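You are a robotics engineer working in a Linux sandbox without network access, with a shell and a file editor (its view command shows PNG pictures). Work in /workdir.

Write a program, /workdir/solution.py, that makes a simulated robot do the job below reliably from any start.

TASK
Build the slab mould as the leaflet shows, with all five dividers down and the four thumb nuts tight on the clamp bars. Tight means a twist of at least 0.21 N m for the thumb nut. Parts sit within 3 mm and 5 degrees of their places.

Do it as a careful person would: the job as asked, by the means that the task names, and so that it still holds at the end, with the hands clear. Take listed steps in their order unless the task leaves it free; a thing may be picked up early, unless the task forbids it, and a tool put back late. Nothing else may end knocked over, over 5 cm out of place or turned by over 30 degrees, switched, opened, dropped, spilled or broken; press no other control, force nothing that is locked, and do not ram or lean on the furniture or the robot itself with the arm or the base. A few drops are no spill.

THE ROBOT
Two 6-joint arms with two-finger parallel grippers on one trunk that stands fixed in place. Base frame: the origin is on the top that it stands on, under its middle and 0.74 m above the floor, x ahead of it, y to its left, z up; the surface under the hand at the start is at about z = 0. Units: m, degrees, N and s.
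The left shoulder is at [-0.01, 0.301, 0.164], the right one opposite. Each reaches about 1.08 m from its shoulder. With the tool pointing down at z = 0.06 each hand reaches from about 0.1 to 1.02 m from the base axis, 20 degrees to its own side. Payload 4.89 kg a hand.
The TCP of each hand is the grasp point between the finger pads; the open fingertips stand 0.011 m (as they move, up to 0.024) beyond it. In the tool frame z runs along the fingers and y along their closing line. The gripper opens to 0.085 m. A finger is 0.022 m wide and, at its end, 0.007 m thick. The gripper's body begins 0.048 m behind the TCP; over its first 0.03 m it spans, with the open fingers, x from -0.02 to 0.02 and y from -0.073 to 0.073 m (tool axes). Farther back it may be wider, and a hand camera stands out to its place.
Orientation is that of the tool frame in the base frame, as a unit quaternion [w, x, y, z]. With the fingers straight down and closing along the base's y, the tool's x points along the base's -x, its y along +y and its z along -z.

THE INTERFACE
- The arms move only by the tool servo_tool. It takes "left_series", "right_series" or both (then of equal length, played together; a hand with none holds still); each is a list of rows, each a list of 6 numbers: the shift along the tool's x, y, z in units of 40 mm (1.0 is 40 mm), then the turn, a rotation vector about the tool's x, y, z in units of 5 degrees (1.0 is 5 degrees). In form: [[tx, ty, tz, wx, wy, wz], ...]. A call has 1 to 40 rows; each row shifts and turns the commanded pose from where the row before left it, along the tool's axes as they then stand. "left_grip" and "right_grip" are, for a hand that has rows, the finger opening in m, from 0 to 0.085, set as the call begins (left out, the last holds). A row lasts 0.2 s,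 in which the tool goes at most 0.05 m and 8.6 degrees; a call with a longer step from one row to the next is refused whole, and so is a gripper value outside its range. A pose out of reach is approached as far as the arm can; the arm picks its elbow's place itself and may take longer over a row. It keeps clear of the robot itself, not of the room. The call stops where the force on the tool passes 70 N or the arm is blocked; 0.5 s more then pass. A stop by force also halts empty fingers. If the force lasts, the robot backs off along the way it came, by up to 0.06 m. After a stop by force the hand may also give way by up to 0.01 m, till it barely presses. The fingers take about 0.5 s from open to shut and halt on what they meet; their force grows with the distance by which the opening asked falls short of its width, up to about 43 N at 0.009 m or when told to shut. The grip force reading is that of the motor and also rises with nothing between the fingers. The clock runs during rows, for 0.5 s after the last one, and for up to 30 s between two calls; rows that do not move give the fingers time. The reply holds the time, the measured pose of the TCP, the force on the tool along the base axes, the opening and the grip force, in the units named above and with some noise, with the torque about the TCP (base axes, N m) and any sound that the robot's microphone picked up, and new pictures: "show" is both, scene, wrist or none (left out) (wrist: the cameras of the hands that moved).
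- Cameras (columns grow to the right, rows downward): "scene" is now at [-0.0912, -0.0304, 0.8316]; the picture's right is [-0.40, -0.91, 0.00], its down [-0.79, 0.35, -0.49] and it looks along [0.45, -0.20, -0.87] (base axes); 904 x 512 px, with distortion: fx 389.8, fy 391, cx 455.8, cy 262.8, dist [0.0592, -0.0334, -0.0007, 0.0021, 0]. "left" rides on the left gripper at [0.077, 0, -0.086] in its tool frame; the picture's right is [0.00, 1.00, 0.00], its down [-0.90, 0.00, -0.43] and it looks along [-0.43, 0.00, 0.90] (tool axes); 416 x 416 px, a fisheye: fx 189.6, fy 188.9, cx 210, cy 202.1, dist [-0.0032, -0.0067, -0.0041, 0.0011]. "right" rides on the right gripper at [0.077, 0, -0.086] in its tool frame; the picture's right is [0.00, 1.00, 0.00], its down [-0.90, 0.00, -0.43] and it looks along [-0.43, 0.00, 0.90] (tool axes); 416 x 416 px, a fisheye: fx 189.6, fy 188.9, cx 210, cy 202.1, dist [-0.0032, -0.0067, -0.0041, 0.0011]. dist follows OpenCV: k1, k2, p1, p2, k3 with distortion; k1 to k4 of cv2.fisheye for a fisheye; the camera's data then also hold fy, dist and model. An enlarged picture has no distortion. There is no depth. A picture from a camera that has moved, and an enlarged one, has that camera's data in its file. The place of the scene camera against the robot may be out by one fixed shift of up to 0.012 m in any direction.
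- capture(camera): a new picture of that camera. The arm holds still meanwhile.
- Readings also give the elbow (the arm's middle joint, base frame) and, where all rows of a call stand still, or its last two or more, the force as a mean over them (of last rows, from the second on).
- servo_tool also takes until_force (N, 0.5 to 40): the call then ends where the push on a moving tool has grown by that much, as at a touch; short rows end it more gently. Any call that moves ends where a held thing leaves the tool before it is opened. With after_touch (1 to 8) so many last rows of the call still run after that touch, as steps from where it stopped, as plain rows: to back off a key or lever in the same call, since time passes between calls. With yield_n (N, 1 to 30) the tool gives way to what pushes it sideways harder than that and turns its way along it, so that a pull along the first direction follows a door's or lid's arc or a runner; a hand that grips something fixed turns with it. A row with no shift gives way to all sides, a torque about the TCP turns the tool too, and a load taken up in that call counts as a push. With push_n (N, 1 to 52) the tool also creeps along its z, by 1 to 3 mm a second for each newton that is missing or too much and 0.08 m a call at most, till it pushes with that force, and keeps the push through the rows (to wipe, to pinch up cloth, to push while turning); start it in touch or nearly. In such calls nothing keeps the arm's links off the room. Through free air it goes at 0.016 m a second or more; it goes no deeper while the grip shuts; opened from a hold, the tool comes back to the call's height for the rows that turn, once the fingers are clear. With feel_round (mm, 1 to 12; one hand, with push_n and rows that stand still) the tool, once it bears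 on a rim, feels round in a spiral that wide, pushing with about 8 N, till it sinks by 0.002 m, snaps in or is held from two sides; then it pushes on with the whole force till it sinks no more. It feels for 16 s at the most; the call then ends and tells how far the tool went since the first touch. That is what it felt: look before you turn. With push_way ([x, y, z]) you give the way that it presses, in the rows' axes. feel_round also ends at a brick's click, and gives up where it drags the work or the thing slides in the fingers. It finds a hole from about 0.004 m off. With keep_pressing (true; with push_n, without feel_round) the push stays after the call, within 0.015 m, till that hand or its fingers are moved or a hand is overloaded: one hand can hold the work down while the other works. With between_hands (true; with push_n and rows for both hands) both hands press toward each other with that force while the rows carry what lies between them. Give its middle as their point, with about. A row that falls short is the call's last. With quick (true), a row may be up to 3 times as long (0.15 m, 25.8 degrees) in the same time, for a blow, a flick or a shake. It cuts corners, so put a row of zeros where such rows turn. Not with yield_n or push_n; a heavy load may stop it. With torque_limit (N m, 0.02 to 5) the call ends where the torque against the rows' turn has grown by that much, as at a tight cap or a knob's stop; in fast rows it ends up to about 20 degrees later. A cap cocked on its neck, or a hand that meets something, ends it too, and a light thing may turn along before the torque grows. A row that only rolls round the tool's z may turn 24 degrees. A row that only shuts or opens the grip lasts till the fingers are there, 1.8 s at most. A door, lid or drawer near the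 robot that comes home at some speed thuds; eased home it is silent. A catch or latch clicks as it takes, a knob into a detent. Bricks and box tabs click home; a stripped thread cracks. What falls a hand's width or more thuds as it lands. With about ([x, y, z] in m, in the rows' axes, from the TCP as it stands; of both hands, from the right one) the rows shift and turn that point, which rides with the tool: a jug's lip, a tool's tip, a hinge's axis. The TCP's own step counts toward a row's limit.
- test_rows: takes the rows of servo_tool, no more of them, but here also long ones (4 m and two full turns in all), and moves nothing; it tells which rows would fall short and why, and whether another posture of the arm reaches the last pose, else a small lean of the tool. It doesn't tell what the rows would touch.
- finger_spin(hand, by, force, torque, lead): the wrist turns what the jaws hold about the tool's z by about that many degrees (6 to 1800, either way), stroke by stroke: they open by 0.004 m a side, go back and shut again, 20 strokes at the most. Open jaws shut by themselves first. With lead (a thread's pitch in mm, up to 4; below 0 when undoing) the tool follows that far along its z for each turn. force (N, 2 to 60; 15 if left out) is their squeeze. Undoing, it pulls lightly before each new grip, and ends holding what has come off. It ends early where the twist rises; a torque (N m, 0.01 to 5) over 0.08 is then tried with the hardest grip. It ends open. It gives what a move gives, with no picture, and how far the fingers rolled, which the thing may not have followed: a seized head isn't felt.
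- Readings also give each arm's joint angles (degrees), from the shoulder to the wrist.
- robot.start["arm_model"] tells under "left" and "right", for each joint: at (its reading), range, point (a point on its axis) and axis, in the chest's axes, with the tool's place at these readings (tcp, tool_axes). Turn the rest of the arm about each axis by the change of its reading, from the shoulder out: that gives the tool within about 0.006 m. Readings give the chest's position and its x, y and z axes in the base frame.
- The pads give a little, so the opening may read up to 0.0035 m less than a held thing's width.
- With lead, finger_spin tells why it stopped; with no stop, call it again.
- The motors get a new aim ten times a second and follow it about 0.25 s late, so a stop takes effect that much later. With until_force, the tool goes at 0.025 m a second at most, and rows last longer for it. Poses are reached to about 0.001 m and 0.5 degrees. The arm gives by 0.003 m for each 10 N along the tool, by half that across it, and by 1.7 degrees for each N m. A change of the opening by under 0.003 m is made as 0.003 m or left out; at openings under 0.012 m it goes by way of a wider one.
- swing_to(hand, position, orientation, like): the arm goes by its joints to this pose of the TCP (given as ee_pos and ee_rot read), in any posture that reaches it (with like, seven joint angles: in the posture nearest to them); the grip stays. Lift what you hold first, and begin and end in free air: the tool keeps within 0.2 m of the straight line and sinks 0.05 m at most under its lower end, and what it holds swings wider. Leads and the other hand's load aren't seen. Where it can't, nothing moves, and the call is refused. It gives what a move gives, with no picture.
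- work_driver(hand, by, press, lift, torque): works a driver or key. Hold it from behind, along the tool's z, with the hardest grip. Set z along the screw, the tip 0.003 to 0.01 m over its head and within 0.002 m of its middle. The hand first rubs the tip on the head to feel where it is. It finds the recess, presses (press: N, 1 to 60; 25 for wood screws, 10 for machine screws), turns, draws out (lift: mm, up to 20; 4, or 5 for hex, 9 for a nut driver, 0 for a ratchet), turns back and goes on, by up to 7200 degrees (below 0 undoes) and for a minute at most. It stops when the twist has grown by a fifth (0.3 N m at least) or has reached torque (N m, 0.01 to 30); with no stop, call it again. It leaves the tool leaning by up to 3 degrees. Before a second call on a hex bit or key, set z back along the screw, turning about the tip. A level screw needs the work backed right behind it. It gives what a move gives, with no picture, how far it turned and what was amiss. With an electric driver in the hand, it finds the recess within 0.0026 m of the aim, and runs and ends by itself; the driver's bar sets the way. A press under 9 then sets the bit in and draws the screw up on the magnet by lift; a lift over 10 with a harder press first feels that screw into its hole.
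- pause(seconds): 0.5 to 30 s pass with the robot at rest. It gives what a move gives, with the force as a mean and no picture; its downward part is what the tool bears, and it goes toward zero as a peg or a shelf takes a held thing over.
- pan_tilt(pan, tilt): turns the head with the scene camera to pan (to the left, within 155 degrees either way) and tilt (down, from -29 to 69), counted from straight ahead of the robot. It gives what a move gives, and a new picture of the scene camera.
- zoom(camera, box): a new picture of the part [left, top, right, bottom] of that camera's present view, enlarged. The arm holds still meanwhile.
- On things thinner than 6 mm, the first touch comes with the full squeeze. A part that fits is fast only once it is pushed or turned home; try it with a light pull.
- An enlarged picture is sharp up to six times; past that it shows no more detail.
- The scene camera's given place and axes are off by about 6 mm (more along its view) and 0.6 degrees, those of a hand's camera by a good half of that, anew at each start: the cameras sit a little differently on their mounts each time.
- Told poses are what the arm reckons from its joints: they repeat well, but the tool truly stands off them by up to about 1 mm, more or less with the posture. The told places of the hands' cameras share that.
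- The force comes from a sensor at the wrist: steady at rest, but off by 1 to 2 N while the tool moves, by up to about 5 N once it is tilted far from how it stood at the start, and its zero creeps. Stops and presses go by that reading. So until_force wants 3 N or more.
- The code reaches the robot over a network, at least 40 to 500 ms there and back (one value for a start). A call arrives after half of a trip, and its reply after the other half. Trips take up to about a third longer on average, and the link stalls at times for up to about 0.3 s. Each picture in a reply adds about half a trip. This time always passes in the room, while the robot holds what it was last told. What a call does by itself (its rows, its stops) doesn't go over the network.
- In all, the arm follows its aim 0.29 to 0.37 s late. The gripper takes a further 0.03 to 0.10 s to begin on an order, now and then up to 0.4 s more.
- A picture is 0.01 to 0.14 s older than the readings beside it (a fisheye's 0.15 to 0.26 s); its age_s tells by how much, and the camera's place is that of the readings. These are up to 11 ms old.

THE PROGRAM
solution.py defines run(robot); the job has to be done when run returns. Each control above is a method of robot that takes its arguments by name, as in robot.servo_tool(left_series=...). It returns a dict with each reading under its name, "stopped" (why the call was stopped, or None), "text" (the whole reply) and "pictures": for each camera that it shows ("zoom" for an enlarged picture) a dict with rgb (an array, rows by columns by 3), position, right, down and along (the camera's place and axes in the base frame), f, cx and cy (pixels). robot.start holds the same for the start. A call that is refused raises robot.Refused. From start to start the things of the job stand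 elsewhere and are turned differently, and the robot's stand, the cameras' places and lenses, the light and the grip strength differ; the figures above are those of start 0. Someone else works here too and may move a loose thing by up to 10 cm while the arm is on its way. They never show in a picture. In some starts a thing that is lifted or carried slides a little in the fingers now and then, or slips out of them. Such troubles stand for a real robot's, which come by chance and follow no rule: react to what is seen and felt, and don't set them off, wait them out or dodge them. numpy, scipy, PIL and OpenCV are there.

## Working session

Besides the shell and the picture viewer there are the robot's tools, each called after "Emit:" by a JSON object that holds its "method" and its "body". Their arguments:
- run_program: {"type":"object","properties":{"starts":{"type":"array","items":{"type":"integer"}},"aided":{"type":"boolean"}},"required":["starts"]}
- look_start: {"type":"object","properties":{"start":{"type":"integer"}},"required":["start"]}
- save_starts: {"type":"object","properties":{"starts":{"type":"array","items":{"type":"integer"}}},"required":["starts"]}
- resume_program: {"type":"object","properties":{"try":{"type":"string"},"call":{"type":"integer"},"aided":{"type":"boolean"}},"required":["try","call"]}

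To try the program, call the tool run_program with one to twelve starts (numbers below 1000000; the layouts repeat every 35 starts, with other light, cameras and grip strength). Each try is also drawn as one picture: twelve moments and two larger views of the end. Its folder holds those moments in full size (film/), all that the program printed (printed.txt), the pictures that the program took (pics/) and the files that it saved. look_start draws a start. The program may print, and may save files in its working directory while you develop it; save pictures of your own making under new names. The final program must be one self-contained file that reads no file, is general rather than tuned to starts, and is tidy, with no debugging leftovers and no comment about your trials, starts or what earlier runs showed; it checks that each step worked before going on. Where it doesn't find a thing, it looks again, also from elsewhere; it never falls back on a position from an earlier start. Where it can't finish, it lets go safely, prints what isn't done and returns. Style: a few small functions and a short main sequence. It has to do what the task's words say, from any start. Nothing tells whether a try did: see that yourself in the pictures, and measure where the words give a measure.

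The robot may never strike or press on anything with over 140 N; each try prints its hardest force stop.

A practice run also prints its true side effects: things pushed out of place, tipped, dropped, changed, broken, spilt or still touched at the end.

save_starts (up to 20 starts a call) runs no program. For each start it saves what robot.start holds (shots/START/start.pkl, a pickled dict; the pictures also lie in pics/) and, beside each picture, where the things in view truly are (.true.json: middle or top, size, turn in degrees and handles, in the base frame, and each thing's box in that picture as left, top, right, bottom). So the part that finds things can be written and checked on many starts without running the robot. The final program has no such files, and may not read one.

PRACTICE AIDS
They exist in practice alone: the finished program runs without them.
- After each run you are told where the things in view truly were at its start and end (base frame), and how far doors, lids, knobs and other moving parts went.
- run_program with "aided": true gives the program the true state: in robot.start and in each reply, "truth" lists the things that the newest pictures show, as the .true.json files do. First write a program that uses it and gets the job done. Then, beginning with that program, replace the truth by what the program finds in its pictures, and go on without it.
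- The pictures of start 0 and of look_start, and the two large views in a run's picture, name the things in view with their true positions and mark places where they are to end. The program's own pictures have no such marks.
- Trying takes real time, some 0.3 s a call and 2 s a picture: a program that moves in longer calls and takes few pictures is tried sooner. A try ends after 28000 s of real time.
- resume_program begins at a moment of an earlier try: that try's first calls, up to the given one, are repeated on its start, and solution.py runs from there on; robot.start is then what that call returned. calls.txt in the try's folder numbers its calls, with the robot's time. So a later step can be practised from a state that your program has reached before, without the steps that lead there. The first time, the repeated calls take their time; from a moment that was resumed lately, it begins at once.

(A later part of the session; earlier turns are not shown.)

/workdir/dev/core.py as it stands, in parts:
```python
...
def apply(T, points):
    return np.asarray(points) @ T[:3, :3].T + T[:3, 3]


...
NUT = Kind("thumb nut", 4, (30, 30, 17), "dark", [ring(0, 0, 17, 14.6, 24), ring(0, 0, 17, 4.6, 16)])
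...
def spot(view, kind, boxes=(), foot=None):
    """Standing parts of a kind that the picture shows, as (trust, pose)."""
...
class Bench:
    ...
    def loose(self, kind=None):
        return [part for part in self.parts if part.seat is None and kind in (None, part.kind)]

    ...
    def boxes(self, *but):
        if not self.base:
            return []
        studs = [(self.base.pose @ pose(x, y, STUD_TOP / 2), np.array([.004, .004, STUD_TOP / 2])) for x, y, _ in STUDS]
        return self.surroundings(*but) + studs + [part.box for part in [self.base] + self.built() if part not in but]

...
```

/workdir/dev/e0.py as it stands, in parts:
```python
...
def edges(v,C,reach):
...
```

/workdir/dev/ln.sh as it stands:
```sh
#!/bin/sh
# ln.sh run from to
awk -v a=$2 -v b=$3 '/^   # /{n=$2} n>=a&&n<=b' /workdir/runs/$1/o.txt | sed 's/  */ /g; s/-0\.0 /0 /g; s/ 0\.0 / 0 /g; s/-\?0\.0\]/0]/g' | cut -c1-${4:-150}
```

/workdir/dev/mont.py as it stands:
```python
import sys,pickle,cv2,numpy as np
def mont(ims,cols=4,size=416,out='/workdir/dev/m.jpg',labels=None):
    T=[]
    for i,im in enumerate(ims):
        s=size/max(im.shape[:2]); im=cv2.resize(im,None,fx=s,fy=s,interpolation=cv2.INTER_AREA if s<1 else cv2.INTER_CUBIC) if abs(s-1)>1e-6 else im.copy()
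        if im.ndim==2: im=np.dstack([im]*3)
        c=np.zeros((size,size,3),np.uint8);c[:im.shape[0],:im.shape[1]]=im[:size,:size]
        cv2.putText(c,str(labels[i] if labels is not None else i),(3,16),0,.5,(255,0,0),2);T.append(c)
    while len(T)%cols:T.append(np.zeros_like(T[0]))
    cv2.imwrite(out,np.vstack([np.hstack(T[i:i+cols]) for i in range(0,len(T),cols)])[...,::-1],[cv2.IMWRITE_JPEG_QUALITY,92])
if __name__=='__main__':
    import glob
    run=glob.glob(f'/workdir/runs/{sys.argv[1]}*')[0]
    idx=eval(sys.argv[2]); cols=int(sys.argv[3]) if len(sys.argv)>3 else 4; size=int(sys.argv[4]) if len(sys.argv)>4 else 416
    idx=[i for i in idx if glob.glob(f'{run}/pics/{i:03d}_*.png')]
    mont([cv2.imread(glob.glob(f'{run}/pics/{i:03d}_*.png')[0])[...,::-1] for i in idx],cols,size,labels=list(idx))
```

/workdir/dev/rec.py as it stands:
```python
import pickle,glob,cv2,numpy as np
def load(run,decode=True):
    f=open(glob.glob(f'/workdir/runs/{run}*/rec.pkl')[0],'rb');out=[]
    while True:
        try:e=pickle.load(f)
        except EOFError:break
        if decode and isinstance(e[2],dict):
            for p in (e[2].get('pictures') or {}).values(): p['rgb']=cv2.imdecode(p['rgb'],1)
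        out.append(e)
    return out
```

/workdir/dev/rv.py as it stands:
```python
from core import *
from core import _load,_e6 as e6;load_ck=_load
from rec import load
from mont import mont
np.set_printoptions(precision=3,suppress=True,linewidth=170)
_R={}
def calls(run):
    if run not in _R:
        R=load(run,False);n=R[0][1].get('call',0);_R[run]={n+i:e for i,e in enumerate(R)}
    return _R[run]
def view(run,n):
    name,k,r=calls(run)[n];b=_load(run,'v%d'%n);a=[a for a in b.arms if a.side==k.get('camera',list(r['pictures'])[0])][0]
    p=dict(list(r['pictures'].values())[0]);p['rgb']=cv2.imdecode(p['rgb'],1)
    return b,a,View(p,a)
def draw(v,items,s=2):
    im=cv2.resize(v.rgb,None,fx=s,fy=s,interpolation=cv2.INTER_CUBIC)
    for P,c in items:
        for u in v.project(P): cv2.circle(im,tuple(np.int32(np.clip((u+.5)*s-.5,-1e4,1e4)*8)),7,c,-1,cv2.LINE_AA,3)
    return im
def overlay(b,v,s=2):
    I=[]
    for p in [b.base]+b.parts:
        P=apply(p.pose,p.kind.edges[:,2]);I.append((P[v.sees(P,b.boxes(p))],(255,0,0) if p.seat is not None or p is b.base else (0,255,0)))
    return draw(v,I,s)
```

```bash
cd /workdir/dev; grep "stock thumb\|  room" ../runs/036_start67/o.txt | cut -c1-200;  grep "stock thumb\|stock clamp" ../runs/036_start38/o.txt ../runs/036_start45/o.txt| cut -c1-220; ./ln.sh 036_start67 508 650 170 | grep "cands\|found\|TROUBLE\|>" | grep -v "no free way" | head -50
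```

```text
  room [566.9 -502.3 130.0 | 4.0 30.0 0.0] [661.6 -495.7 130.0 | 4.0 -8.7 0.0] [601.0 606.5 130.0 | 0.0 30.0 0.0] [696.0 606.5 130.0 | 0.0 -8.7 0.0] [1240.0 0.0 0.0 | 0.0 0.0 0.0] [740.0 749.0 178.0 |
  stock thumb nut [444.2 -77.9 0.0 | -0.0 0.0 0.0] [522.6 -63.7 0.0 | -0.0 0.0 0.0] [509.5 -795.2 0.0 | 0.0 0.0 0.0] [279.2 115.4 0.0 | -0.0 0.0 0.0]
  room [566.9 -502.3 130.0 | 4.0 30.0 0.0] [661.6 -495.7 130.0 | 4.0 -8.7 0.0] [601.0 606.5 130.0 | 0.0 30.0 0.0] [696.0 606.5 130.0 | 0.0 -8.7 0.0] [1240.0 0.0 0.0 | 0.0 0.0 0.0] [740.0 749.0 178.0 |
  stock thumb nut [523.2 -63.0 0.0 | 0.0 0.0 0.0] [497.2 0.4 0.0 | 0.0 0.0 0.0] [260.5 121.6 0.0 | -0.0 0.0 0.0] [283.8 114.2 0.0 | 0.0 0.0 0.0]
  room [566.9 -502.3 130.0 | 4.0 30.0 0.0] [661.6 -495.7 130.0 | 4.0 -8.7 0.0] [601.0 606.5 130.0 | 0.0 30.0 0.0] [696.0 606.5 130.0 | 0.0 -8.7 0.0] [1240.0 0.0 0.0 | 0.0 0.0 0.0] [740.0 749.0 178.0 |
  stock thumb nut [242.2 730.3 0.0 | 0.0 0.0 0.0]
  room [566.9 -502.3 130.0 | 4.0 30.0 0.0] [661.6 -495.7 130.0 | 4.0 -8.7 0.0] [601.0 606.5 130.0 | 0.0 30.0 0.0] [696.0 606.5 130.0 | 0.0 -8.7 0.0] [1240.0 0.0 0.0 | 0.0 0.0 0.0] [740.0 749.0 178.0 |
  stock thumb nut [337.3 -313.0 0.0 | -0.0 0.0 0.0]
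  room [566.9 -502.3 130.0 | 4.0 30.0 0.0] [661.6 -495.7 130.0 | 4.0 -8.7 0.0] [601.0 606.5 130.0 | 0.0 30.0 0.0] [696.0 606.5 130.0 | 0.0 -8.7 0.0] [1240.0 0.0 0.0 | 0.0 0.0 0.0] [740.0 749.0 178.0 |
  stock thumb nut [232.3 681.2 0.0 | 0.0 0.0 0.0]
  room [566.9 -502.3 130.0 | 4.0 30.0 0.0] [661.6 -495.7 130.0 | 4.0 -8.7 0.0] [601.0 606.5 130.0 | 0.0 30.0 0.0] [696.0 606.5 130.0 | 0.0 -8.7 0.0] [1240.0 0.0 0.0 | 0.0 0.0 0.0] [740.0 749.0 178.0 |
  stock thumb nut [405.2 729.6 0.0 | -0.0 0.0 0.0]
  room [566.9 -502.3 130.0 | 4.0 30.0 0.0] [661.6 -495.7 130.0 | 4.0 -8.7 0.0] [601.0 606.5 130.0 | 0.0 30.0 0.0] [696.0 606.5 130.0 | 0.0 -8.7 0.0] [1240.0 0.0 0.0 | 0.0 0.0 0.0] [740.0 749.0 178.0 |
  stock thumb nut [280.8 61.2 0.0 | 0.0 0.0 0.0]
  room [566.9 -502.3 130.0 | 4.0 30.0 0.0] [661.6 -495.7 130.0 | 4.0 -8.7 0.0] [601.0 606.5 130.0 | 0.0 30.0 0.0] [696.0 606.5 130.0 | 0.0 -8.7 0.0] [1240.0 0.0 0.0 | 0.0 0.0 0.0] [740.0 749.0 178.0 |
  stock thumb nut [241.4 616.4 0.0 | -0.0 0.0 0.0]
  room [566.9 -502.3 130.0 | 4.0 30.0 0.0] [661.6 -495.7 130.0 | 4.0 -8.7 0.0] [601.0 606.5 130.0 | 0.0 30.0 0.0] [696.0 606.5 130.0 | 0.0 -8.7 0.0] [1240.0 0.0 0.0 | 0.0 0.0 0.0] [740.0 749.0 178.0 |
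  stock thumb nut [418.0 -331.7 0.0 | -0.0 0.0 0.0]
  room [566.9 -502.3 130.0 | 4.0 30.0 0.0] [661.6 -495.7 130.0 | 4.0 -8.7 0.0] [601.0 606.5 130.0 | 0.0 30.0 0.0] [696.0 606.5 130.0 | 0.0 -8.7 0.0] [1240.0 0.0 0.0 | 0.0 0.0 0.0] [740.0 749.0 178.0 |
  stock thumb nut [203.0 -273.8 0.0 | -0.0 0.0 0.0]
  room [566.9 -502.3 130.0 | 4.0 30.0 0.0] [661.6 -495.7 130.0 | 4.0 -8.7 0.0] [601.0 606.5 130.0 | 0.0 30.0 0.0] [696.0 606.5 130.0 | 0.0 -8.7 0.0] [1240.0 0.0 0.0 | 0.0 0.0 0.0] [740.0 749.0 178.0 |
  stock thumb nut [258.2 59.3 0.0 | -0.0 0.0 0.0]
../runs/036_start38/o.txt:  stock clamp bar [272.4 -400.7 0.0 | 2.4 0.0 0.0] [391.3 -475.4 0.0 | -8.0 0.0 0.0]
../runs/036_start38/o.txt:  stock thumb nut [507.2 -280.2 0.0 | -0.0 0.0 0.0] [396.3 217.3 0.0 | 0.0 0.0 0.0] [555.7 -344.4 0.0 | -0.0 0.0 0.0] [350.6 -252.7 0.0 | 0.0 0.0 0.0]
../runs/036_start38/o.txt:  stock clamp bar
../runs/036_start38/o.txt:  stock thumb nut [436.2 459.1 0.0 | 0.0 0.0 0.0]
../runs/036_start45/o.txt:  stock clamp bar [286.4 -847.7 0.0 | -4.1 0.0 0.0]
../runs/036_start45/o.txt:  stock thumb nut [369.5 -54.4 0.0 | 0.0 0.0 0.0] [501.3 -124.7 0.0 | 0.0 0.0 0.0] [488.9 -724.1 0.0 | 0.0 0.0 0.0] [594.5 -788.4 0.0 | -0.0 0.0 0.0]
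../runs/036_start45/o.txt:  stock clamp bar [188.3 -911.7 0.0 | -7.1 0.0 0.0]
../runs/036_start45/o.txt:  stock thumb nut [366.9 -53.3 0.0 | -0.0 0.0 0.0] [487.8 -724.9 0.0 | -0.0 0.0 0.0] [591.8 -788.7 0.0 | -0.0 0.0 0.0] [499.4 -124.7 0.0 | -0.0 0.0 0.0]
> move_aside thumb nut[283.8 114.2 0 | 0 0.0 0]
!! TROUBLE no grip on a thumb nut
> back_off
> recover thumb nut[283.8 114.2 0 | 0 0.0 0]
 cands 0.32[236. -42. 97.] t0 0.30[236. -55. 101.] t0 0.28[461. -97. 97.] t0 0.27[236. -56. 101.] t0 0.26[704. 386. 21.] t0
 cands 0.13[678. 383. 9.] t0 0.00[722. 380. 9.] t0
> look_round
 cands 0.55[ 510. -794. 9.] t0 0.33[292. 556. 9.] t0 0.32[293. 559. 9.] t0 0.30[ 336. -223. 33.] t0 0.28[ 335. -228. 57.] t0
 cands 0.23[ 292. -154. 49.] t0 0.21[ 292. -156. 49.] t0 0.13[ 281. -184. 25.] t0
 cands 0.40[ 278. -149. 56.] t89 0.36[ 279. -147. 57.] t89 0.35[ 286. -142. 52.] t90 0.34[ 289. -159. 49.] t94 0.33[ 296. -142. 55.] t92
 cands 0.22[ 337. -226. 53.] t0 0.21[ 337. -226. 45.] t0 0.15[ 317. -216. 17.] t0
 cands 0.33[ 335. -210. 49.] t91 0.30[ 332. -215. 59.] t91 0.27[ 337. -211. 44.] t90 0.27[ 323. -225. 56.] t87 0.27[ 334. -229. 50.] t90
 cands
 cands
!! TROUBLE a fallen thumb nut is not to be seen
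> back_off
> move_aside thumb nut[260.5 121.6 0 | 0 0 0]
!! TROUBLE no grip on a thumb nut
> back_off
> recover thumb nut[260.5 121.6 0 | 0 0 0]
 cands 0.34[711. 386. 13.] t0 0.33[236. -42. 97.] t0 0.30[465. -99. 93.] t0 0.29[703. 374. 21.] t0 0.28[238. -55. 101.] t0
 cands
> look_round
 cands 0.57[ 511. -793. 9.] t0 0.56[ 512. -794. 9.] t0 0.33[292. 553. 13.] t0 0.32[295. 549. 17.] t0 0.31[289. 550. 17.] t0
 cands 0.21[ 261. -147. 45.] t0 0.19[ 291. -155. 49.] t0 0.19[ 293. -155. 45.] t0
 cands 0.32[ 261. -154. 38.] t94 0.32[ 274. -150. 42.] t92 0.31[ 270. -137. 41.] t91 0.31[ 273. -147. 46.] t92 0.31[ 264. -137. 43.] t89
 cands
 cands 0.22[ 348. -169. 53.] t0 0.20[ 348. -169. 57.] t0 0.18[ 378. -171. 33.] t0 0.15[ 328. -160. 17.] t0 0.11[ 318. -158. 45.] t0
 cands 0.35[ 348. -157. 54.] t89 0.33[ 354. -175. 51.] t88 0.32[ 345. -158. 53.] t90 0.32[ 348. -175. 53.] t89 0.30[ 337. -164. 52.] t90
 cands 0.47[ 513. -798. 9.] t0 0.46[ 514. -797. 9.] t0 0.46[ 506. -798. 21.] t0
 cands 0.65[ 510. -798. 0.] t2 0.50[ 510. -798. 22.] t177 0.42[ 523. -803. 17.] t88 0.40[ 516. -812. 13.] t89 0.40[ 506. -797. 8.] t92
 found thumb nut [30. 30. 17.] False [510.5 -798.0 0.5 | 152.2 1.9 0]
> inspect grip 0.1 right thumb nut[510.5 -798.0 0 | 152.2 0 0] hand[0.0 0 29.0 | 150.0 0 0] o44
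> take grip 0.1 right thumb nut[509.0 -797.7 0 | 180.0 0 0] hand[0.0 0 29.0 | 120.0 0 0] o44
```

```bash
cd /workdir/dev; cat > t1.py <<'E'
from rv import *
run='036_start67'
C=calls(run)
ims=[]
for n in range(377,400):
    if 'show' in C[n][1]:
        b,a,v=view(run,n);f=spot(v,NUT,[x for x in b.boxes(*b.loose(NUT))])
        print(n,e6(v.hand),*['%.2f%s'%(s,(T[:2,3]*1e3).round()) for s,T in f if s>.25])
        ims.append(draw(v,[(apply(T,NUT.edges[:24:2,2]*[2,2,1]),(255,0,0)) for s,T in f if s>.4]))
mont(ims[:9],3,560)
E
python3 t1.py
```

```text
379 [204.7 25.5 380.1 | -0.6 0.1 -0.2] 0.67[520. -63.] 0.64[498.   1.] 0.51[252. 320.] 0.44[267. 175.] 0.41[ 460. -332.] 0.41[304. 241.]
382 [210.6 -160.2 380.1 | -0.1 -0.2 -0.0] 0.61[524. -63.] 0.65[490.  -3.] 0.39[ 203. -276.] 0.37[ 458. -311.]
385 [320.2 -38.8 379.8 | 0.3 0.3 -0.1] 0.82[522. -64.] 0.80[498.   0.] 0.66[284. 114.] 0.75[260. 121.] 0.44[280.  59.] 0.44[252.  60.]
387 [459.9 112.5 379.7 | 0.3 0.3 -0.1] 0.95[524. -62.] 0.97[497.   1.] 0.44[255.  44.] 0.52[286.  42.] 0.39[294. 478.] 0.56[244. 169.]
389 [318.6 241.1 379.7 | 0.3 0.3 -0.1] 0.80[519. -58.] 0.74[496.   2.] 0.46[257. 629.] 0.48[275.  99.] 0.41[301. 628.] 0.35[286. 162.]
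391 [438.7 382.1 379.7 | 0.2 0.2 0.0] 0.72[498.   3.] 0.47[260. 676.] 0.48[258. 613.] 0.52[270. 740.] 0.48[237. 741.] 0.56[234. 678.]
393 [340.3 -42.1 380.1 | 0.1 -0.4 -0.1] 0.84[518. -63.] 0.55[283. 115.] 0.74[491.  -2.] 0.33[253. 119.] 0.31[268.  61.] 0.31[242.  61.]
395 [459.6 -192.8 380.6 | 0.0 -0.4 -0.1] 0.66[519. -71.] 0.72[497.  -0.]
397 [360.0 -342.1 380.1 | 0.1 -0.2 -0.0] 0.44[275.  -1.] 0.42[ 397. -334.] 0.27[ 329. -313.] 0.58[517. -71.] 0.29[ 215. -278.] 0.33[ 284. -297.]
399 [459.8 -492.4 380.9 | 0.1 -0.2 -0.1] 0.75[ 509. -793.] 0.53[ 400. -339.] 0.56[ 195. -275.]
```

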